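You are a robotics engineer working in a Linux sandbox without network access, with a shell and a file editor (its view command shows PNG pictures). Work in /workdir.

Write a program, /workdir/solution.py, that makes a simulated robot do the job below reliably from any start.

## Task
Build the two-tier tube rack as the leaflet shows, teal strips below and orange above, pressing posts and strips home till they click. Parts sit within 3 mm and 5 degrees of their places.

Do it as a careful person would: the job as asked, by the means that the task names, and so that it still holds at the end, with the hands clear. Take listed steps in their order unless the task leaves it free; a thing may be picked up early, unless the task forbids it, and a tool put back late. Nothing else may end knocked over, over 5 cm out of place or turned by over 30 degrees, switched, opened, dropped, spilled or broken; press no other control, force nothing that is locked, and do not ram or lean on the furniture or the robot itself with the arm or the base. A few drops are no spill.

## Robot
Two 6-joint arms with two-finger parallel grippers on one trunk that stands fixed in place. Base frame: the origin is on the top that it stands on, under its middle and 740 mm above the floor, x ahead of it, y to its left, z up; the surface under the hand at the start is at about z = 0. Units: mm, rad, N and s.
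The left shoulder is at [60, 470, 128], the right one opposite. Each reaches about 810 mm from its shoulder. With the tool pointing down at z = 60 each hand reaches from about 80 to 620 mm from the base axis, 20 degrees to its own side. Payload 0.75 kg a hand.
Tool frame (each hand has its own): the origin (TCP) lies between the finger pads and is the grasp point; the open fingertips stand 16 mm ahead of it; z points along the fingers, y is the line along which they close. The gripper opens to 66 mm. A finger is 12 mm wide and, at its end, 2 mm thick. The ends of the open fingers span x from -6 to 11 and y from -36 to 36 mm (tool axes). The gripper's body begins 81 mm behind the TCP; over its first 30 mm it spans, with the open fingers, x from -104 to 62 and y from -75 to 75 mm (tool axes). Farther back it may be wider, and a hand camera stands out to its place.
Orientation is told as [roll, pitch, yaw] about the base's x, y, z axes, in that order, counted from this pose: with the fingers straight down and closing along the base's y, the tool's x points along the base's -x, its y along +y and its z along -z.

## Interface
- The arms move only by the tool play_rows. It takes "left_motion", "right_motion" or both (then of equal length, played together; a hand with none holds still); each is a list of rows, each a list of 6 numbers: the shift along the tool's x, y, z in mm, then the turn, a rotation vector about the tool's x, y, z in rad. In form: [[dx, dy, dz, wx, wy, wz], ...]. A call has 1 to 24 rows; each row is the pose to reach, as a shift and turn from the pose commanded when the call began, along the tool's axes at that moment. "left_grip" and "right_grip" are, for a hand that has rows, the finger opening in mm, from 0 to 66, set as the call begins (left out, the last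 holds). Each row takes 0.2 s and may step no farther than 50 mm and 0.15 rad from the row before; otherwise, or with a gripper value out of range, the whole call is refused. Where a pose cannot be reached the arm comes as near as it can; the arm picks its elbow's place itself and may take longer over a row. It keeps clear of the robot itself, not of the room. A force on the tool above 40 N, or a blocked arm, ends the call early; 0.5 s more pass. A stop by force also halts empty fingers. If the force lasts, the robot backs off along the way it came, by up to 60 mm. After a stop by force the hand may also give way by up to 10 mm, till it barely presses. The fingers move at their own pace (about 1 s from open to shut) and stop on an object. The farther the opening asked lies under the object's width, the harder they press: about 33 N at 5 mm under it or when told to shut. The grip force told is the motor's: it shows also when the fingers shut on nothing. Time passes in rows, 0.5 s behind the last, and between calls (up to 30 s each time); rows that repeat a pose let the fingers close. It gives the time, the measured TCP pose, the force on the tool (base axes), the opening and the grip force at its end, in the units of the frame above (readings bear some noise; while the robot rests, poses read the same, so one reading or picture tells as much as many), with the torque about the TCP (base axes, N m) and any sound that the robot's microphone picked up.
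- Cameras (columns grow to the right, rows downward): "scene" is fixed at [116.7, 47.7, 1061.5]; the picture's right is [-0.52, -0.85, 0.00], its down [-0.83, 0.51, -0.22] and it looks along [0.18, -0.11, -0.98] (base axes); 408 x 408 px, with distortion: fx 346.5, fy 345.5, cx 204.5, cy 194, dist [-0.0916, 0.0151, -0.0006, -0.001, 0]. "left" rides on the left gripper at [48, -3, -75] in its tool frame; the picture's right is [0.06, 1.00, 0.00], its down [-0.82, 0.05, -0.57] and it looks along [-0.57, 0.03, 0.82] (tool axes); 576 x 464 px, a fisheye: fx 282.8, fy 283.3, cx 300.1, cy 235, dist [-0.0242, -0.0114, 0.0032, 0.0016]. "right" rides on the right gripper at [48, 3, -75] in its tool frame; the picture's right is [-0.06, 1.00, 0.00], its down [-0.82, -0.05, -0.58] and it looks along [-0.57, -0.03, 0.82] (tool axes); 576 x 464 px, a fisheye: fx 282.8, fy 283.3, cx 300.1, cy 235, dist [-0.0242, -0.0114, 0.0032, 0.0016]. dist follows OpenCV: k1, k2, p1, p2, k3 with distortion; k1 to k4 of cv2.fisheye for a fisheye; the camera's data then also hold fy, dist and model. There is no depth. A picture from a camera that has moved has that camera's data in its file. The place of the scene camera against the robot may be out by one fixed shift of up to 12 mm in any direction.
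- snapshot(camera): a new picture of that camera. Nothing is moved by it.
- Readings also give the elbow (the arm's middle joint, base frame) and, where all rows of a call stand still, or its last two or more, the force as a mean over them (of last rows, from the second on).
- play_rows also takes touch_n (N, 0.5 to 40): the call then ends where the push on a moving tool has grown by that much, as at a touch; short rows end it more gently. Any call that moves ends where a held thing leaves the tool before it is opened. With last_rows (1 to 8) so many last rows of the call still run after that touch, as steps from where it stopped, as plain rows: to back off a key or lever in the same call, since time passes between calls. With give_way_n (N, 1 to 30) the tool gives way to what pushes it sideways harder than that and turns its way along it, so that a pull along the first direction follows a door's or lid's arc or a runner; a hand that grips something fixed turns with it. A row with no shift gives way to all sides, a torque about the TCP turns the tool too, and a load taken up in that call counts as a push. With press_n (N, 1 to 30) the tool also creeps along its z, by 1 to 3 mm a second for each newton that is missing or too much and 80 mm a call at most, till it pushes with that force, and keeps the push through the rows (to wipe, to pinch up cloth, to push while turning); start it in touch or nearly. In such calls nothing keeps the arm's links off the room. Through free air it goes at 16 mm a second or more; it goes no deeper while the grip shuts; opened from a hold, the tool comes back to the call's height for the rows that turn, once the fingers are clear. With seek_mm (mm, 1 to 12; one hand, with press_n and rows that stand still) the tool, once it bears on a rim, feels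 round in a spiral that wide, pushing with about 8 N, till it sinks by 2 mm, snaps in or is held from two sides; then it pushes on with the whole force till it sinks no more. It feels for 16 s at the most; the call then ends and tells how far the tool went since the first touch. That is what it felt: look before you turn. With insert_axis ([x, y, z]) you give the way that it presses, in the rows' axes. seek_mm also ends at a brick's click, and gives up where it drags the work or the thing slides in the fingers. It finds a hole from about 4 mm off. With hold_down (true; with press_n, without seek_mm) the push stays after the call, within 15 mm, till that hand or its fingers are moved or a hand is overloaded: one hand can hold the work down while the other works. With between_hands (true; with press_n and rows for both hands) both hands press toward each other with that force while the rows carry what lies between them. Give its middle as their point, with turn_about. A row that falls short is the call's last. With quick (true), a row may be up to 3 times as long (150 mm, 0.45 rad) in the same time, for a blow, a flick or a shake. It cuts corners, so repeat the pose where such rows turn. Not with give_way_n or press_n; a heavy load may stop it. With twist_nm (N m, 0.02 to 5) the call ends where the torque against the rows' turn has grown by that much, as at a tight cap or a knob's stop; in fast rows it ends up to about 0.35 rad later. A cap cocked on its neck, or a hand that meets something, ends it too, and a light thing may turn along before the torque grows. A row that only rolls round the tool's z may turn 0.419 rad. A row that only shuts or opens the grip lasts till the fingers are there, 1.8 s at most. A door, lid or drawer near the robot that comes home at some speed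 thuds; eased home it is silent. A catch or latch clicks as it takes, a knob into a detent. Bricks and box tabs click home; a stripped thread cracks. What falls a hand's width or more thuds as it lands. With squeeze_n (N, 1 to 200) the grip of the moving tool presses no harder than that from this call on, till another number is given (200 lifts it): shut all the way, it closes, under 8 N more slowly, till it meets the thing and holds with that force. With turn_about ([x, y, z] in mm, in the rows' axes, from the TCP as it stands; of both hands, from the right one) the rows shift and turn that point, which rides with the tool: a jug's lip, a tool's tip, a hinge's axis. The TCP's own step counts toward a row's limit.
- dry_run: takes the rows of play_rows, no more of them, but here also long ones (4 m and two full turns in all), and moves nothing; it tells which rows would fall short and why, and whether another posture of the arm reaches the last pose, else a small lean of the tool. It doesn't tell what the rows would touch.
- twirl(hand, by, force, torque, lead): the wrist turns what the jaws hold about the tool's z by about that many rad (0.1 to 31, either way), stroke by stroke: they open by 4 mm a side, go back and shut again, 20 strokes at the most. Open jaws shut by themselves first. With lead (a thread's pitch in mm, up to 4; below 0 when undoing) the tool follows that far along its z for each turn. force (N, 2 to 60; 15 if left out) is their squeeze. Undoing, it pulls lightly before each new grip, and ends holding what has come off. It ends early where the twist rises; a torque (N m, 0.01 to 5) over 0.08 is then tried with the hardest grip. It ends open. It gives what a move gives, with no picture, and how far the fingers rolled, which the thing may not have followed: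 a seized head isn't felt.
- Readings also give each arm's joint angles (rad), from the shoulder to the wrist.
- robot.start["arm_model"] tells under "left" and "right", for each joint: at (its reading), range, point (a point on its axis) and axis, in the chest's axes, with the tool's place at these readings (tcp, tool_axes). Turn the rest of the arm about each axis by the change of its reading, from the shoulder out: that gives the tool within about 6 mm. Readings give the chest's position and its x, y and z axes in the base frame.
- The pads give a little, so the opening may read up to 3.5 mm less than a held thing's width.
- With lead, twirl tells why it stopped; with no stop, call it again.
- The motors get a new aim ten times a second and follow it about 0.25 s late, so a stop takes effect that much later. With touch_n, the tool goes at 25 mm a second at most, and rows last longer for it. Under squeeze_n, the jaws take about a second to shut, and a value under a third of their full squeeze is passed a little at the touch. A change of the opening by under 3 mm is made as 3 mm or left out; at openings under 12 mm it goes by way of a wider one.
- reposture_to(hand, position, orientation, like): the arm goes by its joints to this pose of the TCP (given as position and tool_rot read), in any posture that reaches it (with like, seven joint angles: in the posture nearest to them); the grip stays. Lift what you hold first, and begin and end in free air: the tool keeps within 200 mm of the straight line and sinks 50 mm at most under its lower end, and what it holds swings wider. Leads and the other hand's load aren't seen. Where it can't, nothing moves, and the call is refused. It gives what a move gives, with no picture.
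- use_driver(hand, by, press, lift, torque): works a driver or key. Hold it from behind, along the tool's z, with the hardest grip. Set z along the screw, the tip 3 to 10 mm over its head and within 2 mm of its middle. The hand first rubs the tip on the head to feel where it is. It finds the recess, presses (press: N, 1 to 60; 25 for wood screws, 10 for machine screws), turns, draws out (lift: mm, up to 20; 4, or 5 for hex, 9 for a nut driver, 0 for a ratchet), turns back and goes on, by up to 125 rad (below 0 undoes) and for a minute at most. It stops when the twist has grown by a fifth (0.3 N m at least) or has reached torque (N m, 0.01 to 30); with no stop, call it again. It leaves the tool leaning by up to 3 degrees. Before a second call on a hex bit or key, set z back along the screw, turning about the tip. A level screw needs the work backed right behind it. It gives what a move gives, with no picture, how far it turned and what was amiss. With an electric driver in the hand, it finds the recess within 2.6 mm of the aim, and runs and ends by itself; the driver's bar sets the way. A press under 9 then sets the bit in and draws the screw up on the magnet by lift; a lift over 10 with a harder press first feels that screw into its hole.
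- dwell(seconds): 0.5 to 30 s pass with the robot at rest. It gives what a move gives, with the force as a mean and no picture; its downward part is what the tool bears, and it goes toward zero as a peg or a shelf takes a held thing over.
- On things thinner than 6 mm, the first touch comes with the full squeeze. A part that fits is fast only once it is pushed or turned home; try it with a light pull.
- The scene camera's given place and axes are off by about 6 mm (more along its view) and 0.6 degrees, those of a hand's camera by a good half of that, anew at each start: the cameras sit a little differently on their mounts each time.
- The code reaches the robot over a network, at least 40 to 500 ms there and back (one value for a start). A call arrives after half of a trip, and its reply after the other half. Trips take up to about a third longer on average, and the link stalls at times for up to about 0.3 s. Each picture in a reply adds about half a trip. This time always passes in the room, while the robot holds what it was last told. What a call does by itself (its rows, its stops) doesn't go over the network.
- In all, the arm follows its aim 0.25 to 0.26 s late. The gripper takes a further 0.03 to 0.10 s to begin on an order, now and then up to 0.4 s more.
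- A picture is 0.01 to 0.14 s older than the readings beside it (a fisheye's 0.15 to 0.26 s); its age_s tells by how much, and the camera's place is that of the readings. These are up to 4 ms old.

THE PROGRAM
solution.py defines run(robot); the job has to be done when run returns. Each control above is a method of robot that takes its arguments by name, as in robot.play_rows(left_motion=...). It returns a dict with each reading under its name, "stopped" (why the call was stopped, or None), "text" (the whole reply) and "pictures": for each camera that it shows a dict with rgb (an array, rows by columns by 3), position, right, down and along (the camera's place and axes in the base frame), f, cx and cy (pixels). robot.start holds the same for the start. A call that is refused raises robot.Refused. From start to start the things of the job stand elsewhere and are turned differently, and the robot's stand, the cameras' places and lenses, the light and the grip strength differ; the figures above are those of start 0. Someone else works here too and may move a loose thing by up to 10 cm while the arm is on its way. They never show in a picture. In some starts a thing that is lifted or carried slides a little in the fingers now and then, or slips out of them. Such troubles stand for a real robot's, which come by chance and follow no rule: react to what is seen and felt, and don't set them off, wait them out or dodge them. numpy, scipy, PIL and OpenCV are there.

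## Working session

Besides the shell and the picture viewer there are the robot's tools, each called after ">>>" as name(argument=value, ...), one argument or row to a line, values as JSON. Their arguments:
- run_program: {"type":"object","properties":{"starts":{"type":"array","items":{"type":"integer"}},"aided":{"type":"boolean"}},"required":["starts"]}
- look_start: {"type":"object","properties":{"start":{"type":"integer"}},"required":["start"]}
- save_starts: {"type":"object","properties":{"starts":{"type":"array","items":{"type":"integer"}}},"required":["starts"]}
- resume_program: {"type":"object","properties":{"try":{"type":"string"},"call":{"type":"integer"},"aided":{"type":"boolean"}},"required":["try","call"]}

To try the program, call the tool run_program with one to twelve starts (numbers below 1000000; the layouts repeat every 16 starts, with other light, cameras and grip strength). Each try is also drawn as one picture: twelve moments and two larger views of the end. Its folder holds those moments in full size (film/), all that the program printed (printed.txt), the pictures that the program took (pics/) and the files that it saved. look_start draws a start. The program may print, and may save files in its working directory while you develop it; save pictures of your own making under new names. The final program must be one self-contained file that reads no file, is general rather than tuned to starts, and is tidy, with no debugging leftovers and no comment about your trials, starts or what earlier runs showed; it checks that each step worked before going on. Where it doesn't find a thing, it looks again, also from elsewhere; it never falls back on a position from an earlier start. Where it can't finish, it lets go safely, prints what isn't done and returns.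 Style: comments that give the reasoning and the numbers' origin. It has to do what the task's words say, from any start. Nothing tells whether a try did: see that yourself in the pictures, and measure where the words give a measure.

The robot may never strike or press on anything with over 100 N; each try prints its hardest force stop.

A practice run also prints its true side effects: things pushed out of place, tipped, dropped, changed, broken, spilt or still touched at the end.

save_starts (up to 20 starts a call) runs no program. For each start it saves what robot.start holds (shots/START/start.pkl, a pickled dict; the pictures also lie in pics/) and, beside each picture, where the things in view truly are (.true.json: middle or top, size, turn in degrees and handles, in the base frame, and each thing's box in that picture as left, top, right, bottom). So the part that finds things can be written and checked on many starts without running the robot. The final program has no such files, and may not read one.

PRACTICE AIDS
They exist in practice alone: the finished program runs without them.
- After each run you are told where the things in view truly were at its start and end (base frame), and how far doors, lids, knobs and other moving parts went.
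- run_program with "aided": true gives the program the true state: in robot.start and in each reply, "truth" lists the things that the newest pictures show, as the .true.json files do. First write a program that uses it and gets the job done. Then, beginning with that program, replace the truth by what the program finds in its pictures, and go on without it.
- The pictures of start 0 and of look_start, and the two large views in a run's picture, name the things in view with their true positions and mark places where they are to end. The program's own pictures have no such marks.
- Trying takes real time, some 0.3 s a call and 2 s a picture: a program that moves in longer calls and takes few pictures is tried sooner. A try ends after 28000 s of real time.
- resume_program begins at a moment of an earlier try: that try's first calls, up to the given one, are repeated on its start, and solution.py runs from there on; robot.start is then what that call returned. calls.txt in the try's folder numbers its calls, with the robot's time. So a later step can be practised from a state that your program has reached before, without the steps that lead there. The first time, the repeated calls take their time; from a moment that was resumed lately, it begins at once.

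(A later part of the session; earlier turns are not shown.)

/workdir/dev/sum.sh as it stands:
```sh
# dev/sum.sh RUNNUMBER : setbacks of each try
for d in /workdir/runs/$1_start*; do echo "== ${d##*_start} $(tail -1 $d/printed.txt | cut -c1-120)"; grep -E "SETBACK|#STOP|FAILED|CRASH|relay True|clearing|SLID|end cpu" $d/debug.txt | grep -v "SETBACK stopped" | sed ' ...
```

>>> run_program(
  starts=[48,50,54,55,56,59,60,67,68,73],
  aided=true,
)

```text
start 48: the program ran to its end; ended at 1090 s after 751 calls; force stops 0; side effects: none; picture: runs/022_start48/film.png
truly, at the start (base frame, mm): white rack base middle [405.0, -16.0, 20.0], turned 175.0 degrees; long bright tube middle [161.0, 139.0, 6.0], turned -90.0 degrees; long bright tube middle [580.0, 317.0, 20.0], turned 147.0 degrees; long bright tube middle [313.0, 252.0, 22.0], turned -89.0 degrees; long bright tube middle [344.0, 252.0, 22.0], turned -89.0 degrees; long bright tube middle [375.0, 253.0, 22.0], turned -89.0 degrees; long bright tube middle [254.0, -261.0, 22.0], turned -92.0 degrees; long bright tube middle [285.0, -262.0, 22.0], turned -92.0 degrees; long bright tube middle [316.0, -263.0, 22.0], turned -92.0 degrees; long bright tube middle [585.0, -353.0, 6.0], turned -84.0 degrees; long bright tube middle [151.0, -215.0, 6.0], turned -97.0 degrees; black side rail middle [431.0, 222.0, 17.0], turned 3.0 degrees; black side rail middle [430.0, -260.0, 17.0], turned 0.0 degrees; short bright post middle [256.0, -415.0, 71.0], turned 91.0 degrees; short bright post middle [302.0, -415.0, 71.0], turned 91.0 degrees; short bright post middle [347.0, -414.0, 71.0], turned 91.0 degrees
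truly, at the end (base frame, mm): white rack base middle [405.0, -16.0, 20.0], turned 175.0 degrees; long bright tube middle [409.0, 12.0, 24.0], turned -5.0 degrees; long bright tube middle [411.0, 40.0, 24.0], turned 175.0 degrees; long bright tube middle [411.0, 40.0, 136.0], turned -5.0 degrees; long bright tube middle [407.0, 12.0, 136.0], turned -5.0 degrees; long bright tube middle [403.0, -44.0, 136.0], turned 175.0 degrees; long bright tube middle [404.0, -16.0, 24.0], turned -5.0 degrees; long bright tube middle [405.0, -15.0, 136.0], turned -5.0 degrees; long bright tube middle [402.0, -72.0, 136.0], turned -4.0 degrees; long bright tube middle [403.0, -44.0, 24.0], turned 175.0 degrees; black side rail middle [301.0, -7.0, 135.0], turned -5.0 degrees; black side rail middle [510.0, -24.0, 135.0], turned 175.0 degrees; short bright post middle [293.0, -93.0, 71.0], turned 41.0 degrees; short bright post middle [503.0, -111.0, 71.0], turned -49.0 degrees; short bright post middle [308.0, 80.0, 71.0], turned 40.0 degrees; short bright post middle [517.0, 62.0, 71.0], turned -154.0 degrees
The rack is built.

start 50: the program ran to its end; ended at 1287 s after 825 calls; force stops 0; side effects: none; picture: runs/022_start50/film.png
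truly, at the start (base frame, mm): white rack base middle [420.0, 5.0, 20.0], turned -93.0 degrees; long bright tube middle [229.0, 233.0, 22.0], turned -88.0 degrees; long bright tube middle [166.0, 128.0, 6.0], turned 93.0 degrees; long bright tube middle [318.0, 327.0, 21.0], turned -85.0 degrees; long bright tube middle [257.0, 306.0, 22.0], turned 92.0 degrees; long bright tube middle [513.0, 319.0, 6.0], turned 92.0 degrees; long bright tube middle [61.0, -233.0, 10.0], turned 164.0 degrees; long bright tube middle [193.0, -249.0, 22.0], turned -85.0 degrees; long bright tube middle [217.0, -7.0, 6.0], turned -90.0 degrees; long bright tube middle [255.0, -243.0, 22.0], turned -85.0 degrees; long bright tube middle [531.0, -268.0, 19.0], turned -93.0 degrees; black side rail middle [421.0, 264.0, 17.0], turned 6.0 degrees; black side rail middle [413.0, -251.0, 17.0], turned 10.0 degrees; short bright post middle [327.0, -415.0, 71.0], turned 52.0 degrees; short bright post middle [364.0, -443.0, 71.0], turned 52.0 degrees; short bright post middle [400.0, -472.0, 71.0], turned 52.0 degrees
truly, at the end (base frame, mm): white rack base middle [420.0, 5.0, 20.0], turned -93.0 degrees; long bright tube middle [392.0, 8.0, 136.0], turned -94.0 degrees; long bright tube middle [475.0, 2.0, 24.0], turned -93.0 degrees; long bright tube middle [391.0, 6.0, 24.0], turned -93.0 degrees; long bright tube middle [476.0, 1.0, 136.0], turned 86.0 degrees; long bright tube middle [364.0, 8.0, 137.0], turned 86.0 degrees; long bright tube middle [364.0, 9.0, 24.0], turned -93.0 degrees; long bright tube middle [448.0, 3.0, 136.0], turned 86.0 degrees; long bright tube middle [420.0, 4.0, 24.0], turned -93.0 degrees; long bright tube middle [420.0, 4.0, 136.0], turned -94.0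 degrees; long bright tube middle [448.0, 4.0, 24.0], turned -93.0 degrees; black side rail middle [426.0, 110.0, 135.0], turned -93.0 degrees; black side rail middle [413.0, -100.0, 135.0], turned 87.0 degrees; short bright post middle [339.0, 115.0, 71.0], turned -135.0 degrees; short bright post middle [327.0, -94.0, 71.0], turned 109.0 degrees; short bright post middle [500.0, -105.0, 71.0], turned 179.0 degrees
The rack is built.

start 54: the program ran to its end; ended at 2291 s after 1772 calls; force stops 0; side effects: none; picture: runs/022_start54/film.png
truly, at the start (base frame, mm): white rack base middle [390.0, -97.0, 20.0], turned -95.0 degrees; long bright tube middle [248.0, 170.0, 22.0], turned -90.0 degrees; long bright tube middle [194.0, 189.0, 6.0], turned 103.0 degrees; long bright tube middle [310.0, 170.0, 22.0], turned -90.0 degrees; long bright tube middle [341.0, 170.0, 22.0], turned -90.0 degrees; long bright tube middle [516.0, 258.0, 6.0], turned 92.0 degrees; long bright tube middle [153.0, -97.0, 6.0], turned 123.0 degrees; long bright tube middle [470.0, -566.0, 11.0], turned -97.0 degrees; long bright tube middle [263.0, -357.0, 22.0], turned -86.0 degrees; long bright tube middle [111.0, -294.0, 6.0], turned 37.0 degrees; long bright tube middle [519.0, -476.0, 6.0], turned 87.0 degrees; black side rail middle [428.0, 210.0, 17.0], turned -2.0 degrees; black side rail middle [396.0, -386.0, 17.0], turned 8.0 degrees; short bright post middle [220.0, -540.0, 71.0], turned 91.0 degrees; short bright post middle [266.0, -539.0, 71.0], turned 91.0 degrees; short bright post middle [311.0, -538.0, 71.0], turned 91.0 degrees
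truly, at the end (base frame, mm): white rack base middle [391.0, -96.0, 20.0], turned -94.0 degrees; long bright tube middle [418.0, -99.0, 144.0], turned 86.0 degrees; long bright tube middle [440.0, -365.0, 6.0], turned 90.0 degrees; long bright tube middle [123.0, -200.0, 6.0], turned 90.0 degrees; long bright tube middle [402.0, -80.0, 35.0], turned -89.0 degrees; long bright tube middle [335.0, -93.0, 24.0], turned 86.0 degrees; long bright tube middle [390.0, -95.0, 24.0], turned 86.0 degrees; long bright tube middle [419.0, -98.0, 24.0], turned -94.0 degrees; long bright tube middle [129.0, 115.0, 6.0], turned -45.0 degrees; long bright tube middle [446.0, -100.0, 24.0], turned -95.0 degrees; long bright tube middle [362.0, -95.0, 24.0], turned -94.0 degrees; black side rail middle [398.0, 9.0, 135.0], turned 86.0 degrees; black side rail middle [382.0, -201.0, 135.0], turned 86.0 degrees; short bright post middle [469.0, -208.0, 71.0], turned 175.0 degrees; short bright post middle [296.0, -194.0, 71.0], turned 175.0 degrees; short bright post middle [312.0, 15.0, 71.0], turned 158.0 degrees
Not done: a tube could not be put in (a tube does not go in). Not built in: 5 x tube, 2 x orange strip.

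start 55: the program ran to its end; ended at 1036 s after 661 calls; force stops 0; side effects: none; picture: runs/022_start55/film.png
truly, at the start (base frame, mm): white rack base middle [369.0, -54.0, 20.0], turned -86.0 degrees; long bright tube middle [170.0, 181.0, 10.0], turned -130.0 degrees; long bright tube middle [279.0, 220.0, 22.0], turned -85.0 degrees; long bright tube middle [310.0, 222.0, 22.0], turned -85.0 degrees; long bright tube middle [341.0, 225.0, 22.0], turned -85.0 degrees; long bright tube middle [372.0, 227.0, 22.0], turned -85.0 degrees; long bright tube middle [200.0, -192.0, 6.0], turned -77.0 degrees; long bright tube middle [186.0, -453.0, 6.0], turned 80.0 degrees; long bright tube middle [310.0, -320.0, 22.0], turned -90.0 degrees; long bright tube middle [588.0, -447.0, 14.0], turned -52.0 degrees; long bright tube middle [372.0, -320.0, 22.0], turned -90.0 degrees; black side rail middle [474.0, 206.0, 17.0], turned -24.0 degrees; black side rail middle [430.0, -310.0, 17.0], turned 0.0 degrees; short bright post middle [255.0, -481.0, 71.0], turned 89.0 degrees; short bright post middle [301.0, -482.0, 71.0], turned 89.0 degrees; short bright post middle [347.0, -483.0, 71.0], turned 89.0 degrees
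truly, at the end (base frame, mm): white rack base middle [369.0, -53.0, 20.0], turned -86.0 degrees; long bright tube middle [341.0, -54.0, 24.0], turned -86.0 degrees; long bright tube middle [313.0, -58.0, 136.0], turned -86.0 degrees; long bright tube middle [424.0, -49.0, 136.0], turned -86.0 degrees; long bright tube middle [341.0, -55.0, 136.0], turned -86.0 degrees; long bright tube middle [397.0, -52.0, 24.0], turned 94.0 degrees; long bright tube middle [425.0, -49.0, 24.0], turned 94.0 degrees; long bright tube middle [397.0, -51.0, 137.0], turned -86.0 degrees; long bright tube middle [369.0, -54.0, 137.0], turned 94.0 degrees; long bright tube middle [313.0, -57.0, 24.0], turned 94.0 degrees; long bright tube middle [368.0, -53.0, 24.0], turned -86.0 degrees; black side rail middle [362.0, 52.0, 135.0], turned -86.0 degrees; black side rail middle [376.0, -158.0, 135.0], turned 94.0 degrees; short bright post middle [289.0, -164.0, 71.0], turned -25.0 degrees; short bright post middle [463.0, -152.0, 71.0], turned -134.0 degrees; short bright post middle [275.0, 45.0, 71.0], turned -27.0 degrees
The rack is built.

start 56: the program ran to its end; ended at 1283 s after 743 calls; force stops 0; side effects: none; picture: runs/022_start56/film.png
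truly, at the start (base frame, mm): white rack base middle [355.0, -60.0, 20.0], turned -88.0 degrees; long bright tube middle [151.0, -23.0, 6.0], turned -128.0 degrees; long bright tube middle [521.0, 264.0, 6.0], turned 126.0 degrees; long bright tube middle [112.0, 175.0, 10.0], turned -127.0 degrees; long bright tube middle [275.0, 263.0, 22.0], turned -71.0 degrees; long bright tube middle [304.0, 273.0, 22.0], turned -71.0 degrees; long bright tube middle [248.0, -320.0, 22.0], turned -90.0 degrees; long bright tube middle [200.0, -418.0, 6.0], turned -95.0 degrees; long bright tube middle [524.0, -337.0, 18.0], turned 78.0 degrees; long bright tube middle [341.0, -320.0, 22.0], turned -90.0 degrees; long bright tube middle [372.0, -320.0, 22.0], turned -90.0 degrees; black side rail middle [392.0, 230.0, 17.0], turned 1.0 degrees; black side rail middle [436.0, -346.0, 17.0], turned -4.0 degrees; short bright post middle [374.0, -546.0, 71.0], turned 103.0 degrees; short bright post middle [418.0, -536.0, 71.0], turned 103.0 degrees; short bright post middle [463.0, -525.0, 71.0], turned 103.0 degrees
truly, at the end (base frame, mm): white rack base middle [355.0, -60.0, 20.0], turned -88.0 degrees; long bright tube middle [355.0, -61.0, 24.0], turned -88.0 degrees; long bright tube middle [384.0, -60.0, 136.0], turned 92.0 degrees; long bright tube middle [299.0, -63.0, 24.0], turned 92.0 degrees; long bright tube middle [327.0, -60.0, 136.0], turned -88.0 degrees; long bright tube middle [300.0, -61.0, 136.0], turned -88.0 degrees; long bright tube middle [356.0, -60.0, 136.0], turned 92.0 degrees; long bright tube middle [383.0, -58.0, 24.0], turned 92.0 degrees; long bright tube middle [327.0, -62.0, 24.0], turned 92.0 degrees; long bright tube middle [411.0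, -59.0, 24.0], turned -88.0 degrees; long bright tube middle [412.0, -58.0, 136.0], turned -88.0 degrees; black side rail middle [352.0, 45.0, 135.0], turned -88.0 degrees; black side rail middle [360.0, -165.0, 135.0], turned 92.0 degrees; short bright post middle [264.0, 42.0, 71.0], turned -58.0 degrees; short bright post middle [272.0, -168.0, 71.0], turned -134.0 degrees; short bright post middle [446.0, -162.0, 71.0], turned -155.0 degrees
The rack is built.

start 59: the program ran to its end; ended at 1073 s after 679 calls; force stops 1, the hardest at 40 N; side effects: none; picture: runs/022_start59/film.png
truly, at the start (base frame, mm): white rack base middle [351.0, -10.0, 20.0], turned -92.0 degrees; long bright tube middle [384.0, 269.0, 22.0], turned -97.0 degrees; long bright tube middle [293.0, 295.0, 22.0], turned -97.0 degrees; long bright tube middle [323.0, 291.0, 22.0], turned -97.0 degrees; long bright tube middle [354.0, 287.0, 22.0], turned -97.0 degrees; long bright tube middle [552.0, 156.0, 6.0], turned -88.0 degrees; long bright tube middle [259.0, -267.0, 22.0], turned -92.0 degrees; long bright tube middle [290.0, -269.0, 22.0], turned -92.0 degrees; long bright tube middle [321.0, -270.0, 22.0], turned -92.0 degrees; long bright tube middle [203.0, -305.0, 6.0], turned -95.0 degrees; long bright tube middle [534.0, -152.0, 13.0], turned 100.0 degrees; black side rail middle [107.0, 206.0, 17.0], turned 158.0 degrees; black side rail middle [430.0, -260.0, 17.0], turned 0.0 degrees; short bright post middle [364.0, -453.0, 71.0], turned 66.0 degrees; short bright post middle [406.0, -472.0, 71.0], turned 66.0 degrees; short bright post middle [448.0, -491.0, 71.0], turned 66.0 degrees
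truly, at the end (base frame, mm): white rack base middle [351.0, -10.0, 20.0], turned -92.0 degrees; long bright tube middle [322.0, -8.0, 24.0], turned 88.0 degrees; long bright tube middle [351.0, -9.0, 136.0], turned 88.0 degrees; long bright tube middle [323.0, -8.0, 136.0], turned 88.0 degrees; long bright tube middle [379.0, -10.0, 24.0], turned -92.0 degrees; long bright tube middle [407.0, -13.0, 24.0], turned -92.0 degrees; long bright tube middle [295.0, -7.0, 24.0], turned 88.0 degrees; long bright tube middle [407.0, -11.0, 136.0], turned -92.0 degrees; long bright tube middle [296.0, -6.0, 136.0], turned -92.0 degrees; long bright tube middle [379.0, -10.0, 136.0], turned 88.0 degrees; long bright tube middle [351.0, -10.0, 24.0], turned 88.0 degrees; black side rail middle [355.0, 95.0, 135.0], turned -92.0 degrees; black side rail middle [347.0, -114.0, 135.0], turned 88.0 degrees; short bright post middle [268.0, 99.0, 71.0], turned -44.0 degrees; short bright post middle [433.0, -118.0, 71.0], turned 0.0 degrees; short bright post middle [259.0, -111.0, 71.0], turned -44.0 degrees
The rack is built.

start 60: the program ran to its end; ended at 1189 s after 863 calls; force stops 9, the hardest at 54 N; side effects: none; picture: runs/022_start60/film.png
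truly, at the start (base frame, mm): white rack base middle [399.0, -14.0, 20.0], turned 93.0 degrees; long bright tube middle [248.0, 271.0, 22.0], turned -91.0 degrees; long bright tube middle [279.0, 270.0, 22.0], turned -91.0 degrees; long bright tube middle [219.0, 27.0, 6.0], turned 97.0 degrees; long bright tube middle [181.0, 309.0, 6.0], turned 88.0 degrees; long bright tube middle [372.0, 268.0, 22.0], turned -91.0 degrees; long bright tube middle [342.0, -493.0, 6.0], turned 175.0 degrees; long bright tube middle [271.0, -273.0, 22.0], turned -91.0 degrees; long bright tube middle [302.0, -274.0, 22.0], turned -91.0 degrees; long bright tube middle [151.0, -215.0, 6.0], turned -70.0 degrees; long bright tube middle [450.0, -251.0, 19.0], turned 27.0 degrees; black side rail middle [431.0, 291.0, 17.0], turned -8.0 degrees; black side rail middle [518.0, -369.0, 17.0], turned -93.0 degrees; short bright post middle [276.0, -435.0, 71.0], turned 90.0 degrees; short bright post middle [322.0, -435.0, 71.0], turned 90.0 degrees; short bright post middle [368.0, -435.0, 71.0], turned 90.0 degrees
truly, at the end (base frame, mm): white rack base middle [396.0, -20.0, 20.0], turned 91.0 degrees; long bright tube middle [452.0, -19.0, 136.0], turned -89.0 degrees; long bright tube middle [368.0, -19.0, 136.0], turned 91.0 degrees; long bright tube middle [424.0, -20.0, 24.0], turned -89.0 degrees; long bright tube middle [368.0, -21.0, 24.0], turned -89.0 degrees; long bright tube middle [396.0, -19.0, 136.0], turned -89.0 degrees; long bright tube middle [424.0, -19.0, 136.0], turned 91.0 degrees; long bright tube middle [340.0, -20.0, 136.0], turned -89.0 degrees; long bright tube middle [452.0, -18.0, 24.0], turned 91.0 degrees; long bright tube middle [396.0,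 -19.0, 24.0], turned -89.0 degrees; long bright tube middle [340.0, -20.0, 24.0], turned -89.0 degrees; black side rail middle [394.0, 85.0, 135.0], turned -89.0 degrees; black side rail middle [397.0, -125.0, 135.0], turned 91.0 degrees; short bright post middle [481.0, 86.0, 71.0], turned -167.0 degrees; short bright post middle [307.0, 84.0, 71.0], turned 80.0 degrees; short bright post middle [484.0, -124.0, 71.0], turned 125.0 degrees
Not done: a orange strip could not be put in (stopped in row 3 (right hand): the force on the tool passed its limit at 46 N (the readings are from after the stop); the commanded pose is now the measured one). Not built in: 1 x orange strip.

start 67: the program ran to its end; ended at 1286 s after 748 calls; force stops 0; side effects: none; picture: runs/022_start67/film.png
truly, at the start (base frame, mm): white rack base middle [386.0, 10.0, 20.0], turned -87.0 degrees; long bright tube middle [252.0, 294.0, 22.0], turned -85.0 degrees; long bright tube middle [543.0, 161.0, 11.0], turned 101.0 degrees; long bright tube middle [314.0, 300.0, 22.0], turned -85.0 degrees; long bright tube middle [181.0, 180.0, 6.0], turned -77.0 degrees; long bright tube middle [375.0, 305.0, 22.0], turned -85.0 degrees; long bright tube middle [263.0, -244.0, 22.0], turned -102.0 degrees; long bright tube middle [293.0, -251.0, 22.0], turned -102.0 degrees; long bright tube middle [324.0, -257.0, 22.0], turned -102.0 degrees; long bright tube middle [486.0, -378.0, 6.0], turned -93.0 degrees; long bright tube middle [287.0, -499.0, 6.0], turned 169.0 degrees; black side rail middle [444.0, 281.0, 17.0], turned 0.0 degrees; black side rail middle [167.0, -238.0, 17.0], turned -17.0 degrees; short bright post middle [289.0, -408.0, 71.0], turned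 90.0 degrees; short bright post middle [335.0, -407.0, 71.0], turned 90.0 degrees; short bright post middle [381.0, -407.0, 71.0], turned 90.0 degrees
truly, at the end (base frame, mm): white rack base middle [386.0, 11.0, 20.0], turned -87.0 degrees; long bright tube middle [358.0, 8.0, 24.0], turned 93.0 degrees; long bright tube middle [414.0, 11.0, 24.0], turned 93.0 degrees; long bright tube middle [442.0, 12.0, 136.0], turned 92.0 degrees; long bright tube middle [386.0, 11.0, 24.0], turned 93.0 degrees; long bright tube middle [441.0, 13.0, 24.0], turned -87.0 degrees; long bright tube middle [358.0, 9.0, 136.0], turned -87.0 degrees; long bright tube middle [414.0, 11.0, 136.0], turned -88.0 degrees; long bright tube middle [386.0, 11.0, 136.0], turned -88.0 degrees; long bright tube middle [330.0, 9.0, 24.0], turned -87.0 degrees; long bright tube middle [330.0, 9.0, 136.0], turned -88.0 degrees; black side rail middle [381.0, 115.0, 135.0], turned -87.0 degrees; black side rail middle [390.0, -94.0, 135.0], turned 93.0 degrees; short bright post middle [294.0, 112.0, 71.0], turned 137.0 degrees; short bright post middle [304.0, -98.0, 71.0], turned 155.0 degrees; short bright post middle [477.0, -90.0, 71.0], turned 13.0 degrees
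The rack is built.

start 68: the program ran to its end; ended at 3604 s after 2501 calls; force stops 1, the hardest at 46 N; side effects: none; picture: runs/022_start68/film.png
truly, at the start (base frame, mm): white rack base middle [373.0, -13.0, 20.0], turned -87.0 degrees; long bright tube middle [126.0, 247.0, 6.0], turned 42.0 degrees; long bright tube middle [256.0, 292.0, 22.0], turned -110.0 degrees; long bright tube middle [285.0, 281.0, 22.0], turned -110.0 degrees; long bright tube middle [315.0, 271.0, 22.0], turned -110.0 degrees; long bright tube middle [526.0, 343.0, 14.0], turned 67.0 degrees; long bright tube middle [81.0, -200.0, 9.0], turned -43.0 degrees; long bright tube middle [166.0, -14.0, 6.0], turned 135.0 degrees; long bright tube middle [325.0, -519.0, 6.0], turned 7.0 degrees; long bright tube middle [262.0, -276.0, 22.0], turned -103.0 degrees; long bright tube middle [478.0, -288.0, 14.0], turned -180.0 degrees; black side rail middle [426.0, 308.0, 17.0], turned 2.0 degrees; black side rail middle [550.0, -463.0, 17.0], turned -146.0 degrees; short bright post middle [307.0, -426.0, 71.0], turned 85.0 degrees; short bright post middle [352.0, -430.0, 71.0], turned 85.0 degrees; short bright post middle [398.0, -434.0, 71.0], turned 85.0 degrees
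truly, at the end (base frame, mm): white rack base middle [373.0, -15.0, 20.0], turned -86.0 degrees; long bright tube middle [318.0, -20.0, 24.0], turned -86.0 degrees; long bright tube middle [401.0, -13.0, 136.0], turned -86.0 degrees; long bright tube middle [430.0, -11.0, 136.0], turned 94.0 degrees; long bright tube middle [318.0, -19.0, 136.0], turned -86.0 degrees; long bright tube middle [373.0, -14.0, 24.0], turned 94.0 degrees; long bright tube middle [401.0, -12.0, 24.0], turned 94.0 degrees; long bright tube middle [429.0, -10.0, 24.0], turned 94.0 degrees; long bright tube middle [345.0, -17.0, 136.0], turned -86.0 degrees; long bright tube middle [373.0, -15.0, 136.0], turned 94.0 degrees; long bright tube middle [345.0, -17.0, 24.0], turned 94.0 degrees; black side rail middle [366.0, 90.0, 135.0], turned -86.0 degrees; black side rail middle [381.0, -119.0, 135.0], turned 94.0 degrees; short bright post middle [452.0, 96.0, 71.0], turned -167.0 degrees; short bright post middle [278.0, 84.0, 71.0], turned 95.0 degrees; short bright post middle [467.0, -113.0, 71.0], turned -172.0 degrees
The rack is built.

start 73: the program ran to its end; ended at 2250 s after 1606 calls; force stops 1, the hardest at 40 N; side effects: tr post1 on the floor; picture: runs/022_start73/film.png
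truly, at the start (base frame, mm): white rack base middle [351.0, -16.0, 20.0], turned 177.0 degrees; long bright tube middle [248.0, 270.0, 22.0], turned -90.0 degrees; long bright tube middle [501.0, 226.0, 6.0], turned -88.0 degrees; long bright tube middle [310.0, 270.0, 22.0], turned -90.0 degrees; long bright tube middle [423.0, 284.0, 6.0], turned 96.0 degrees; long bright tube middle [372.0, 270.0, 22.0], turned -90.0 degrees; long bright tube middle [161.0, -185.0, 6.0], turned 95.0 degrees; long bright tube middle [214.0, -303.0, 6.0], turned -92.0 degrees; long bright tube middle [310.0, -270.0, 22.0], turned -90.0 degrees; long bright tube middle [574.0, -347.0, 6.0], turned 122.0 degrees; long bright tube middle [372.0, -270.0, 22.0], turned -90.0 degrees; black side rail middle [172.0, 262.0, 17.0], turned -174.0 degrees; black side rail middle [434.0, -289.0, 17.0], turned 2.0 degrees; short bright post middle [293.0, -483.0, 71.0], turned 106.0 degrees; short bright post middle [337.0, -471.0, 71.0], turned 106.0 degrees; short bright post middle [381.0, -459.0, 71.0], turned 106.0 degrees
truly, at the end (base frame, mm): white rack base middle [351.0, -16.0, 20.0], turned 177.0 degrees; long bright tube middle [355.0, 40.0, 24.0], turned -3.0 degrees; long bright tube middle [354.0, 11.0, 24.0], turned -3.0 degrees; long bright tube middle [310.0, 270.0, 22.0], turned -90.0 degrees; long bright tube middle [352.0, -16.0, 24.0], turned -3.0 degrees; long bright tube middle [371.0, 270.0, 22.0], turned -90.0 degrees; long bright tube middle [351.0, -44.0, 24.0], turned -3.0 degrees; long bright tube middle [214.0, -303.0, 6.0], turned -92.0 degrees; long bright tube middle [332.0, -272.0, 34.0], turned -127.0 degrees; long bright tube middle [349.0,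 -72.0, 24.0], turned -3.0 degrees; long bright tube middle [356.0, -265.0, 24.0], turned -78.0 degrees; black side rail middle [172.0, 262.0, 17.0], turned -174.0 degrees; black side rail middle [434.0, -289.0, 17.0], turned 2.0 degrees; short bright post middle [373.0, -576.0, 6.0], turned -74.0 degrees; short bright post middle [418.0, -397.0, 6.0], turned -80.0 degrees; short bright post middle [461.0, 65.0, 71.0], turned -63.0 degrees
Not done: a post could not be put in (the fingers did not get down beside the part). Not built in: 5 x tube, 3 x post, 2 x orange strip, 2 x rail.
```

```bash
cd /workdir; bash dev/sum.sh 022 22
```

```text
== 48 The rack is built.
446   #STOP stopped in row 1 (right hand): the held thing left the tool; the commanded pose is now t
451   relay True 7.0 right [ 130. -120.    0.]
681   relay True 10.4 right [ 550. -360.    0.]
751 end cpu 76 MB 263
== 50 The rack is built.
825 end cpu 76 MB 264
== 54 Not done: a tube could not be put in (a tube does not go in). Not built in: 5 x tube, 2 x orange strip.
228   relay True 8.0 right [ 165. -200.    0.]
464     SLID
635 SETBACK a rail is no longer where it was
719     SLID
732 SETBACK a tube is not in its pockets
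766     SLID
781 SETBACK a tube does not go in
784     SLID
848 SETBACK a tube does not go in
851     SLID
911 SETBACK a tube does not go in
   (+2)
1086     SLID
1103 SETBACK a tube does not go in
1106     SLID
1167 SETBACK a tube does not go in
1170     SLID
   (+1)
1226 SETBACK a tube is not in its pockets
1261     SLID
1278 SETBACK a tube does not go in
1326     SLID
== 55 The rack is built.
661 end cpu 72 MB 262
== 56 The rack is built.
743 end cpu 75 MB 266
== 59 The rack is built.
139   #STOP stopped in row 4 (right hand): the force on the tool passed its limit at 40 N (the readi
634     SLID
679 end cpu 74 MB 261
== 60 Not done: a orange strip could not be put in (stopped in row 3 (right hand): the force on the tool passed its limit at 4
698 SETBACK the fingers did not close on the part
   (+1)
777   #STOP stopped in row 3 (right hand): the force on the tool passed its limit at 53 N (the readi
   (+1)
799   #STOP stopped in row 2 (right hand): the force on the tool passed its limit at 52 N (the readi
809   #STOP stopped in row 3 (right hand): the force on the tool passed its limit at 54 N (the readi
820   #STOP stopped in row 4 (right hand): the force on the tool passed its limit at 40 N (the readi
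831   #STOP stopped in row 3 (right hand): the force on the tool passed its limit at 46 N (the readi
842   #STOP stopped in row 2 (right hand): the force on the tool passed its limit at 50 N (the readi
851   #STOP stopped in row 14 (right hand): the force on the tool passed its limit at 44 N (the read
862   #STOP stopped in row 3 (right hand): the force on the tool passed its limit at 46 N (the readi
862 FAILED a orange strip could not be put in (stopped in row 3 (right hand): the force on the tool 
863 end cpu 89 MB 263
== 67 The rack is built.
305     SLID
748 end cpu 73 MB 266
== 68 The rack is built.
648 SETBACK a post does not go in
699     SLID
998 SETBACK a post does not go in
   (+1)
1301 SETBACK a post is no longer where it was
1348     SLID
   (+1)
1625 SETBACK a post does not go in
1640 SETBACK a post is no longer where it was
1653   #STOP stopped in row 2 (right hand): the force on the tool passed its limit at 46 N (the read
1699 SETBACK a post is no longer where it was
   (+1)
1868   #STOP stopped in row 6 (left hand): the held thing left the tool; the commanded pose is now t
1928 SETBACK a rail is no longer where it was
   (+4)
2145 SETBACK the fingers did not get down beside the part
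   (+3)
2501 end cpu 157 MB 264
== 73 Not done: a post could not be put in (the fingers did not get down beside the part). Not built in: 5 x tube, 3 x post, 2
224 SETBACK a teal strip is no longer where it was
252     SLID
   (+1)
697 SETBACK a post does not go in
   (+1)
1077 SETBACK a post is no longer where it was
1091 SETBACK the fingers did not get down beside the part
1454 SETBACK a post does not go in
1471 SETBACK a post is no longer where it was
1485 SETBACK the fingers did not get down beside the part
   (+5)
1576   #STOP stopped in row 4 (right hand): the force on the tool passed its limit at 40 N (the read
1591 SETBACK the fingers did not get down beside the part
   (+1)
1605 FAILED a post could not be put in (the fingers did not get down beside the part)
1606 end cpu 116 MB 263
```

```bash
cd /workdir; awk '$1>=330 && $1<=560' runs/022_start73/debug.txt | grep -v "sink\|candidate" | cut -c1-210 | head -70
```

```text
331       edges 32 0.78
331     refit 0 [-0.8 -1.3  1.6] [ 297.2 -481.3   72.4] [57.3  0. ]
333       edges 26 0.88
333     refit 0 [-0.2 -0.2  0.1] [ 296.9 -481.5   72.6] [57.3  0. ]
335     at grasp [-0.5 -0.1 -0.2] [1.1 0.  2.2] 25.5
336     closed 11.3 25.2 [-0.3 -0.8 -0.5]
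340     rack 336 0.79 0.73 [ 0.1  0.3 -0.4]
340     load  (32, 0.59, 21, array([-0.7,  0.1, -0.1,  0. , -0.6,  0.2])) (32, 0.53, 20, array([-4.1,  0.2, -0.4, -0. , -0.7,  0.1]))
342     rack 194 0.86 0.78 [-1.1 -0.7 -0.5]
342     load SLID (32, 0.44, 18, array([ 0.7, -0. ,  0. ,  0. ,  0. ,  0. ])) (32, 0.62, 26, array([ 4. , -0. ,  0.3,  0. ,  0.2,  0. ]))
344     rack 159 0.82 0.71 [-0.5  0.1 -0.2]
344     load  (32, 0.72, 26, array([-0.2,  0. ,  0. , -0. , -0. ,  0. ])) (32, 0.72, 26, array([-0.5,  0. , -0. , -0. , -0.1,  0. ]))
344     over [0. 0. 0.] [-0.1  0.9 24.8]
352       down [-0.8 -1.9  0.8] [0.5 3.  5.6]
353       press 8 [-0.7 -1.9  0.7] [-0.8 -1.6  8.3] False
354       press 12 [-0.7 -2.2  0.9] [-2.6 -9.4  8.4] False
355       press 16 [-0.7 -2.9 -2. ] [-1.3 -0.1 14.1] False
356       press 20 [-2.8 -5.2 -9.5] [ 0.  -1.2 13.1] False
357       press 24 [ -5.6  -8.9 -17. ] [-0.9 -4.4 11.8] False
358       eased [ -5.4  -6.  -13.4] [-0.6 -2.2 -5.1] False 11.3
361     rack 158 0.78 0.65 [-0.1  0.3 -0.3]
361     load  (32, 0.19, 6, array([-0.1, -0. , -1. ,  0. ,  1.3, -0. ])) (32, 0.25, 9, array([-6.6, -0. , -6.5,  0. , -0.1, -0. ]))
366     over [-0.  0.  0.] [ 1.  1. 25.]
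371       down [ 1.4 -0.2  7.2] [-0.2 -0.4  1.7]
372       press 8 [ 1.2 -1.7  2. ] [ -3.7 -12.6   2.5] False
373       press 12 [ 1.6 -1.8  1.9] [-2.  -7.9  8.2] False
374       press 16 [ 2.7 -2.  -1.7] [ 1.8  8.6 15.4] False
375       press 20 [-0.5 -4.5 -6.5] [-0.7 -2.1 13.1] False
376       press 24 [ -4.4  -7.7 -13.4] [-0.8 -0.7 13.9] False
377       eased [-0.1  0.1 -1.7] [-0.4  1.4 -1. ] False 11.3
380     rack 150 0.72 0.6 [-0.6  0.3 -0.4]
380     load  (32, 0.09, 4, array([ 0. ,  0. , -0.3, -0. ,  0.3, -0. ])) (32, 0.22, 5, array([-2.4,  0. , -1.4, -0. ,  0.8,  0. ]))
385     over [ 0.1 -1.3  0. ] [ 0.8  1.4 25.9]
388       down [-0.4 -0.4 12.4] [ -3.2 -10.6  -1.4]
391     rack 154 0.75 0.64 [ 0.1 -0.2 -0.4]
391     load  (32, 0.03, 2, array([ 0.1,  0. , -0.3,  0. ,  0.3,  0. ])) (32, 0.19, 5, array([-1.7,  0. , -2.9,  0. ,  1.7,  0. ]))
395     over [1.1 1.5 0. ] [ 1.3  1.7 25. ]
401       down [ 1.2 -1.3  6. ] [-1.3 -6.5  0.9]
402       press 8 [ 0.5 -5.  -3.3] [ 0.  -1.2  2.1] False
403       press 12 [ -1.3 -11.1 -13.3] [ -2.8 -11.5  -0.6] False
404       eased [ 0.6 -4.7 -7.5] [ 3.7 14.5  1.3] False 11.3
407     rack 141 0.72 0.56 [-0.2  0.1 -0. ]
407     load  (32, 0.09, 3, array([-0.1,  0. , -0.6,  0. ,  0.7,  0. ])) (32, 0.22, 8, array([-0.5, -0. , -6.4,  0. ,  3.9, -0. ]))
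410     over [-2.2 -0.4  0. ] [-1.4  0.6 25.5]
420       down [ -3.9  -7.5 -12.9] [ -4.3 -16.9  -2.6]
421       press 8 [ -4.   -7.5 -13.5] [ 0.4  0.2 10. ] False
422       eased [ -3.3  -7.4 -13.2] [-1.4 -1.   4.8] False 11.3
425     rack 145 0.74 0.58 [-0.  -0.  -0.4]
425     load  (32, 0.06, 3, array([-0.3,  0. ,  0.5, -0. , -0.6,  0. ])) (32, 0.28, 10, array([-4.7,  0. , -5.9,  0. ,  2.4,  0. ]))
427     over [ 2.2 -1.4  0. ] [ 2.  -0.3 26.4]
430       down [ 0.7  0.  17.3] [-0.8 -3.5  2. ]
433     rack 132 0.73 0.54 [-0.2  0.2  0. ]
433     load  (32, 0.0, 1, array([-0.1,  0. , -0.3,  0. ,  0.4,  0. ])) (32, 0.25, 9, array([-1.9,  0. , -5.6,  0. ,  3.4,  0. ]))
438     over [-0.8  2.8  0. ] [-1.   3.9 25.4]
448       down [ -2.7  -2.8 -12.8] [ -4.2 -14.8  -3.1]
449       press 8 [ -1.9  -2.5 -12.7] [-1.7 -5.6  7.6] False
450       eased [ -2.4  -2.  -13. ] [-1.4 -3.7  2.4] False 11.3
453     rack 147 0.71 0.57 [-0.1  0.2 -0.3]
453     load  (32, 0.06, 3, array([-0.3,  0. , -0.2, -0. ,  0.3,  0. ])) (32, 0.25, 11, array([-4.5,  0. , -4.4,  0. ,  3.1,  0. ]))
458     over [-1.5 -2.8  0. ] [-1.9 -3.1 24.1]
468       down [ -2.2  -7.1 -10.3] [0.3 1.6 3.3]
469       press 8 [ -2.4  -7.8 -12.8] [ -3.4 -11.5   4.9] False
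470       eased [ -2.7  -6.8 -12.3] [ -5.4 -16.1  -4.1] False 11.3
473     rack 134 0.74 0.6 [ 0.   0.1 -0.4]
473     load  (32, 0.09, 3, array([-0.2, -0. ,  0.8, -0. , -0.9, -0. ])) (32, 0.25, 10, array([-5.3,  0. , -7.4, -0. , -0.1, -0. ]))
474     over [3.2 1.2 0. ] [ 3.5  1.8 24.4]
484       down [  1.3  -5.7 -12.3] [ -4.1 -15.   -1.5]
485       press 8 [  2.7  -5.7 -12.8] [0.5 1.  9.8] False
486       eased [  2.   -7.  -12.9] [-2.2 -7.9 -0.4] False 11.3
489     rack 145 0.71 0.56 [-0.1  0.  -0. ]
```

```bash
cd /workdir; cat > dev/clicks.py <<'E'
import glob,re,sys
for d in sorted(glob.glob('/workdir/runs/*')):
    if not any(d.split('/')[-1].startswith(p) for p in sys.argv[1:]): continue
    kind=None; out=[]; grip=0; last=None
    for l in open(d+'/debug.txt'):
        w=l.split()
        if len(w)<2: continue
        if ' cost ' in l: kind=w[1]
        if w[1]=='closed': grip=w[3]
        if w[1]=='press':
            a=re.findall(r'\[([^\]]*)\]',l); last=(w[2],a[-1].split()[2],a[0].split()[2],'True' in l)
        if w[1]=='eased' and kind!='rail': out.append(f"{kind[0]}{last[0]}/{round(float(last[1]))}{'' if last[3] else 'X'}")
    print(d[-11:],grip,' '.join(out[:14]))
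E
python3 dev/clicks.py 018 019 022
```

```text
/018_start0 32.8 t12/14 t16/20 p16/17 p16/14 p12/16 p16/17 o12/12 o20/17
018_start11 32.5 t16/16 t16/19 p20/19 p16/17 p16/16 p12/14 o20/17 o16/16
/018_start2 33.4 t16/18 t20/21 p20/20 p16/17 p16/15 p12/16 o16/15
018_start33 27.1 t16/18 t20/18 p16/17 p16/16 p16/14 p16/16 o16/14
018_start36 28.6 t16/20 t16/17 p16/17 p12/18 p12/17 p12/14 o16/21 o16/14
/018_start6 23.7 t20/20
/018_start7 33.0 t16/13 t16/19 p12/12 p20/15 p16/15 p20/14 o20/20 o16/19
/018_start8 29.9 t16/18 t16/14 p16/19 p16/18 p16/17 p12/12 o16/17 o16/18
019_start48 33.2 
019_start49 29.2 t16/15 t16/17 p16/14 p16/18 p20/16 p16/15 o16/20 o16/13
019_start50 23.8 t16/17
019_start51 30.0 t16/16 t20/16 p16/16 p16/14 p16/17 p20/16 o16/18 o20/22
019_start52 27.9 t16/13 t20/19 p16/16 p16/14 p16/16 p12/16 o16/16 o16/20
019_start53 25.0 t16/14 t16/16 p16/13 p16/14 p24/11 p20/16 o20/16 o16/14
019_start54 32.9 t16/19 t16/15
019_start57 33.1 t16/17 t16/16 p20/19 p16/13 p16/16 p20/17 o20/20 o20/23
019_start58 33.1 t16/16 t20/20 p12/13 p16/13 p20/16 p16/17 o20/23 o20/20
019_start61 27.9 t16/16 t16/17 p12/14 p16/18 p12/16 p16/14 o16/14 o24/27
019_start62 33.1 t16/17 t16/16 p16/18 p16/14 p16/19 p12/15 o20/18 o12/12
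019_start63 32.6 t16/15 t16/14 p16/14 p16/18 p16/17 p24/24 o16/20 o16/14
022_start48 32.4 t16/16 t16/16 p16/17 p16/20 p16/18 p20/20 o16/14 o20/16
022_start50 33.4 t20/18 t16/17 p12/13 p20/20 p16/14 p16/16 o16/18 o20/17
022_start54 33.0 t20/19 t16/18 p16/18 p16/16 p20/17 p16/18
022_start55 26.0 t16/14 t16/17 p16/13 p16/20 p12/10 p24/16 o20/19 o16/14
022_start56 33.1 t20/18 t16/15 p20/23 p16/18 p20/20 p24/22 o16/15 o16/18
022_start59 33.4 t16/17 t16/17 p16/18 p16/14 p16/14 p16/17 o20/15 o20/20
022_start60 25.6 t16/15 t16/18 p16/14 p16/15 p16/12 p16/12 o20/18
022_start67 23.1 t24/16 t16/17 p20/12 p16/15 p16/14 p16/16 o20/14 o20/16
022_start68 27.2 t16/18 t16/14 p16/17 p20/12X p20/10X p8/6X p8/1X p8/5X p8/9X p20/15X p12/8X p12/5X p8/-3X p8/-3X
022_start73 25.1 t16/14 t20/19 p20/12 p24/12X p24/14X p12/-1X p8/10X p8/8X p8/5X p8/10X p8/7X p12/2X p12/2X p16/6X
```

```bash
cd /workdir; awk '$1>=280 && $1<=420' runs/022_start68/debug.txt | grep -v "sink\|candidate" | cut -c1-200 | head -48
```

```text
282     rack 403 0.82 0.77 [0.3 0.5 0.6]
282     load  (32, 0.66, 26, array([ 0.4,  0.1,  0.2, -0. ,  0.2,  0. ])) (32, 0.66, 26, array([ 0.5,  0.1,  0.1, -0. ,  0.3,  0. ]))
284     rack 84 0.62 0.59 [ 0.4 -0.3 -0.1]
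284     load  (32, 0.75, 34, array([ 0.2, -0.1,  0.2,  0. , -0.2, -0.1])) (32, 0.72, 34, array([ 0.5, -0.1,  0.1,  0. , -0.2, -0.1]))
286     rack 70 0.6 0.54 [-0.6  0.3  0.1]
286     load  (25, 0.68, 24, array([ 0.1, -0. , -0.2,  0. , -0.1,  0. ])) (25, 0.64, 25, array([ 0.2,  0. ,  0.7,  0. , -0.9,  0. ]))
288     over [0. 0. 0.] [ 0.9  0.1 25.3]
295       down [-2.2  1.7  2.5] [ -5.6 -12.4   0.6]
296       press 8 [-2.9  1.8  1.8] [-6.  -9.1  8.1] False
297       press 12 [-2.   1.5  1.8] [-3.5 -6.8 10.8] False
298       press 16 [-3.5  2.6  0.7] [ 3.9  8.5 17.2] True
299       eased [-3.5  3.3  1.2] [ -7.6 -13.6  -2.6] True 11.5
301 post [0. 0. 0.] right [ 393.7 -437.6   71. ] cost 0.1 seat [105.  87.  71.] grasp [ 1.   0.  -0.3] [-50.6   0.    5.3]
304       edges 26 0.69
304     refit 0 [-0.1 -0.3  1.2] [ 393.6 -437.9   72.2] [57.3  0. ]
306       edges 26 0.5
306     refit 0 [-0.1  0.1 -0.2] [ 393.5 -437.8   72.1] [57.3  0. ]
308     at grasp [-0.1 -0.3 -0.2] [0.7 0.1 3.4] 25.5
309     closed 11.1 27.2 [-0.3  0.  -0.5]
312     rack 313 0.82 0.8 [0.3 0.2 0.1]
312     load  (32, 0.5, 18, array([ 0.1, -0.1,  0.3, -0. , -0.1, -0.1])) (32, 0.53, 23, array([-3.3,  0. , -0.6, -0.1, -0.8, -0.2]))
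314     rack 313 0.89 0.84 [-0.3 -0.4  0.3]
314     load  (32, 0.53, 21, array([ 0.1, -0.1, -0. ,  0. , -0. , -0.1])) (32, 0.69, 24, array([-2.3, -0. , -0.8, -0. , -0.6, -0.1]))
316     rack 307 0.92 0.88 [-0.2 -0.1  0.2]
316     load  (32, 0.53, 21, array([ 0.1, -0. ,  0. ,  0. ,  0. , -0. ])) (32, 0.62, 24, array([-2.1,  0. , -0.7, -0. , -0.6, -0. ]))
321     over [0. 0. 0.] [ 1.2 -2.8 27.4]
323       down [ 2.6 -4.1 23.9] [-0.2  1.6  3.8]
326     rack 302 0.83 0.8 [ 0.4 -0.3 -0. ]
326     load  (32, 0.5, 21, array([ 0.,  0., -0., -0.,  0.,  0.])) (32, 0.59, 23, array([-2.2,  0. , -0.7, -0. , -0.5, -0. ]))
327     over [-0.  0.  0.] [ 0.5 -0.6 23.2]
329       down [ 2.1 -1.3 19.1] [-2.5 -6.   1.7]
332     rack 286 0.85 0.8 [-0.1  0.1  0.3]
332     load  (32, 0.56, 22, array([ 0.1,  0. ,  0. ,  0. , -0. ,  0. ])) (32, 0.56, 21, array([-1.9, -0. , -2.2, -0. ,  0.8, -0. ]))
334     over [ 0.1 -1.3  0. ] [ 1.  -1.4 25.1]
337       down [-0.6 -1.4 17.6] [-4.3 -9.7 -1.9]
340     rack 304 0.9 0.85 [-0.3  0.   0.1]
340     load  (32, 0.53, 22, array([ 0. , -0. , -0.1, -0. ,  0.2, -0. ])) (32, 0.62, 23, array([-2.2,  0. , -0.8, -0. , -0.4, -0. ]))
345     over [1.1 1.5 0. ] [ 2.1 -0.6 27. ]
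353       down [-0.9  0.6  1.6] [ -6.  -12.3   1.1]
354       press 8 [-0.3  0.8  1.6] [-1.4 -4.   8.8] False
355       press 12 [-0.3  0.6 -0.1] [ 1.7  4.1 16.1] False
356       press 16 [-2.2  0.8 -4.7] [-0.9 -2.8 12.9] False
357       press 20 [ -6.6   1.6 -12.7] [-1.1 -3.5 12.4] False
358       eased [ -5.4   0.8 -11.1] [-3.9 -6.9 -4. ] False 11.5
361     rack 309 0.89 0.82 [ 0.3 -0.4  0.3]
361     load  (32, 0.25, 11, array([ 0.1, -0. , -1.2, -0. ,  1.6, -0. ])) (32, 0.5, 20, array([-15.2,  -0. ,  -1.7,  -0. ,   1.7,  -0. ]))
366     over [-2.2 -0.4  0. ] [-1.4 -0.  24.3]
371       down [-3.7  0.9  5.8] [-4.  -8.8 -0.9]
```

```bash
cd /workdir; awk '$1>=625 && $1<=700' runs/022_start54/debug.txt | grep -v "sink\|load \|rack " | cut -c1-200 | head -40; grep "candidate rail" runs/022_start54/debug.txt | head -8; echo;  awk '$1>=685 && $1<=800' runs/022_start60/debug.txt | grep -v "sink\|load \|rack " | cut -c1-200 | head -50
```

```text
625       press 8 [-0.1 -0.1 -3.5] [ 0.2 -0.3  3.9] [-6.4 -6.   7.3] False
626       press 12 [-0.1 -0.1 -3.5] [ 0.2 -0.3  3.9] [-2.1  0.4 12.8] False
627       press 16 [-0.1 -0.1 -3.6] [ 0.2 -0.3  3.8] [ 0.8  1.6 19.4] False
628       eased [-0.2 -0.1 -3.3] [ 0.1 -0.3  4.3] [-5.7 -4.8 -1.8] False 19.1
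632     check 130 0.87 [-0.2 -0.2  0.4] [-0.5 -0.2  0.4]
632 rail [2.4] left [428.2 211.9   0.7] cost 2.4 seat [105.   0. 118.] grasp [-0.3  0.  -0.9] [ 2.4 -0.  20.9]
635       edges 135 0.13
635     refit 0.18 [4.4 0.8 0.8] [432.6 212.7   1.5] [0.3 0.1]
635 SETBACK a rail is no longer where it was
640     outline [2531, 2748]
640   candidate rail 0.88 0.66 [444. 185.   0.]
640     outline [-3500]
640   candidate rail 0.77 -0.88 [204. 195.   0.]
640     outline [-2996]
640   candidate rail 0.42 -0.75 [218. 156.   0.]
640     outline [-1455, -1760]
640   candidate rail 0.38 -0.4 [357. 259.   0.]
640     outline [-2474]
640   candidate rail 0.36 -0.62 [214. 129.   0.]
640     outline [-1750, -1001]
640   candidate rail 0.34 -0.34 [291. 260.   0.]
640 rail [0.8] left [444.2 185.    0. ] cost 0.8 seat [105.   0. 118.] grasp [-0.3  0.  -0.9] [ 8.6  0.  18.6]
645     rests 0 [5774 5858 4976 4942 4972 5025] [444.2 186.    0. ]
647       edges 149 0.5
647     refit 0.8 [-0.6 -0.2  2.5] [443.6 185.8   2.5] [ 0.2 -0.5]
649       edges 142 0.43
649     refit 0.8 [-0.2  0.2 -0.4] [443.4 186.    2.1] [ 0.4 -0.6]
652     at grasp [0.6 0.5 0.8] [ 1.8 -1.5  3.8] 33.0
653     closed 19.2 32.8 [ 0.3 -0.2  0.2]
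666     over [0. 0. 0.] [-1.2 -0.2 24.9] [-1.3 -0.2 25.5]
674       down [ 0.4 -1.   1.9] [ 0.8 -1.  -1.8] [-8.6 14.2 -0.2]
675       press 8 [ 0.4 -1.1  1.8] [ 0.8 -1.1 -1.8] [ 3.5 -7.2 13.7] False
676       press 12 [ 0.9 -0.9  1.8] [ 1.2 -0.8 -1.9] [-3.8  7.9  9.4] False
677       press 16 [ 0.6 -1.2  1.9] [ 0.7 -1.2 -1.3] [ 3.2 -8.2 19.6] False
678       eased [ 0.1 -0.8  2. ] [ 0.1 -0.8 -1.2] [ 3.9 -7.1  6.2] False 19.2
682     check 135 0.65 [-0.8 -0.3  0.3] [-0.7 -0.3  0.5]
682 checkpoint 4 cpu 74
682 tube [2.1 0.9 2.9 2.5 2.1] right [ 262.4 -355.8   24.6] cost 0.9 seat [  0.  -28.  135.6] grasp [ 0.  0. -1.] [ 3.3  0.  10.8]
686       rod 4 4 [-1.1 -0.5 -0.4  0. ]
686       rod 4 4 [-1.1 -0.5 -0.4  0. ]
43   candidate rail 0.91 0.44 [434. 211.   0.]
43   candidate rail 0.85 0.67 [ 396. -384.    0.]
43   candidate rail 0.84 0.28 [164. -83.  -1.]
43   candidate rail 0.83 0.82 [428. 212.   1.]
43   candidate rail 0.6 0.22 [ 498. -483.   -1.]
43   candidate rail 0.56 0.33 [195. 198.   0.]
43   candidate rail 0.48 0.17 [115. -26.  -0.]
43   candidate rail 0.48 0.14 [120. -10.  -0.]

685     tube down 2.1 8.0 [ 0.9 -0.7  0.3] [0.9 0.2 4.1] [ 1.7 -2.2  4.8]
689     pockets [(-56, 0)]
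689 checkpoint 5 cpu 73
689 orange strip [2.9 0.2] left [589.3 295.2   0.1] cost 0.2 seat [-105.     0.   142.5] grasp [ 0.  0. -1.] [ 3.3  0.  24.7]
691       edges 114 0.98
691     refit 0.92 [ 0.6  0.2 -1.5] [589.9 295.4  -1.4] [-0.9 -1. ]
693       edges 105 0.93
693     refit 0.95 [-0.8  0.7 -0.7] [589.1 296.1  -2.1] [-0.8 -1.7]
696     at grasp [-1.3 -0.8 -0.2] [-7.   1.7  4.7] 16.2
697     closed 14.4 27.9 [-1.2 -0.8 -0. ]
698 SETBACK the fingers did not close on the part
703   candidate orange strip 0.93 0.88 [589. 295.  -0.]
703 orange strip [2.9 0.4] left [589.  294.6  -0.1] cost 0.4 seat [-105.     0.   142.5] grasp [-0.2  0.  -1. ] [ 6.   0.  24.8]
708     rests 0 [5913 3313 3378 5251 5067] [588.4 295.3  -0.1]
710       edges 114 0.97
710     refit 0.9 [ 1.7 -1.5 -0.4] [590.1 293.9  -0.5] [-1.1 -1.2]
712       edges 114 0.95
712     refit 0.91 [-1.9  1.1 -0.4] [588.1 294.9  -1. ] [-0.8 -1.6]
715     at grasp [ 0.5 -0.6 -0.4] [ 1.9 -0.6  7. ] 16.5
716     closed 10.8 33.2 [ 0.7 -1.  -0.2]
726     over [0. 0. 0.] [ 0.3 -0.2 13.9] [ 0.5 -0.2 14. ]
728       down [ 1.6  0.4 10.7] [ 1.8  0.4 10.7] [-1.1 -0.1  2.7]
731     over [-0.  0.  0.] [-0.2 -0.3 14.4] [-0.  -0.3 14.4]
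733       down [ 0.9  0.3 11.1] [ 0.8  0.3 11. ] [-0.3  0.5  2.1]
738     over [ 0.1 -0.6  0. ] [-0.7 -0.8 12.8] [-0.8 -0.8 13. ]
744       down [ 0.5 -0.1  0.9] [ 0.8 -0.1  0.1] [-7.1  8.3  0.5]
745       press 8 [0.4 0.1 0.6] [ 0.7  0.1 -0.1] [-2.5  1.7  7.7] False
746       press 12 [0.5 0.1 0.5] [ 0.7  0.1 -0.2] [-4.6  6.8  7.8] False
747       press 16 [0.6 0.2 0.1] [ 0.8  0.2 -0.7] [-0.3 -1.  17. ] False
748       press 20 [ 0.3 -0.3 -0.8] [ 0.6 -0.3 -1.7] [-0.4  1.  18. ] True
749       eased [ 0.1  0.1 -0.6] [ 0.3  0.1 -1.6] [-2.7  5.2 -1.5] True 10.8
751 orange strip [2.7] right [ 552.8 -100.4    0. ] cost 2.7 seat [105.    0.  142.5] grasp [-0.3  0.  -0.9] [18.6  0.  24.3]
754       edges 84 0.85
754     refit 0.97 [ 5.3 40.3 -0.1] [558.1 -60.1  -0. ] [-0.9 -0.7]
757       edges 108 0.44
757     refit 0.68 [3.4 0.3 0.4] [561.5 -59.8   0.4] [-0.5 -0.9]
761     at grasp [0.8 0.7 0.1] [ 7.1  3.6 -0.5] 16.8
762     closed 0.0 25.6 [ 0.1  0.3 -0.1]
763 SETBACK the fingers did not close on the part
768   candidate orange strip 0.94 0.8 [553. -43.  -0.]
768 orange strip [28.2] right [553.  -42.9  -0.4] cost 28.2 seat [105.    0.  142.5] grasp [-0.5  0.  -0.9] [28.9  0.  23.4]
768   relay False 28.2 right [ 410.7 -115.   142.5]
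772     rests 0 [6251 3021 3247 5689 5363] [552.  -42.8  -0.4]
774       edges 114 0.88
774     refit 0.98 [0.4 0.4 0.5] [552.4 -42.4   0.1] [ 0.  -0.5]
776       edges 114 0.98
776     refit 0.97 [ 0.1 -0.4 -0.2] [552.5 -42.8  -0.1] [-0.3 -1. ]
777   #STOP stopped in row 3 (right hand): the force on the tool passed its limit at 53 N (the readings are from after the stop); the commanded pose is now the measured one ['stops so far: 1, the hard
777 SETBACK stopped in row 3 (right hand): the force on the tool passed its limit at 53 N (the readings are from after the stop); the commanded pose is now the measured one
778 orange strip [29.1] right [552.5 -42.8  -0.1] cost 29.1 seat [105.    0.  142.5] grasp [ 0.5  0.  -0.9] [-15.1   0.   26.7]
```

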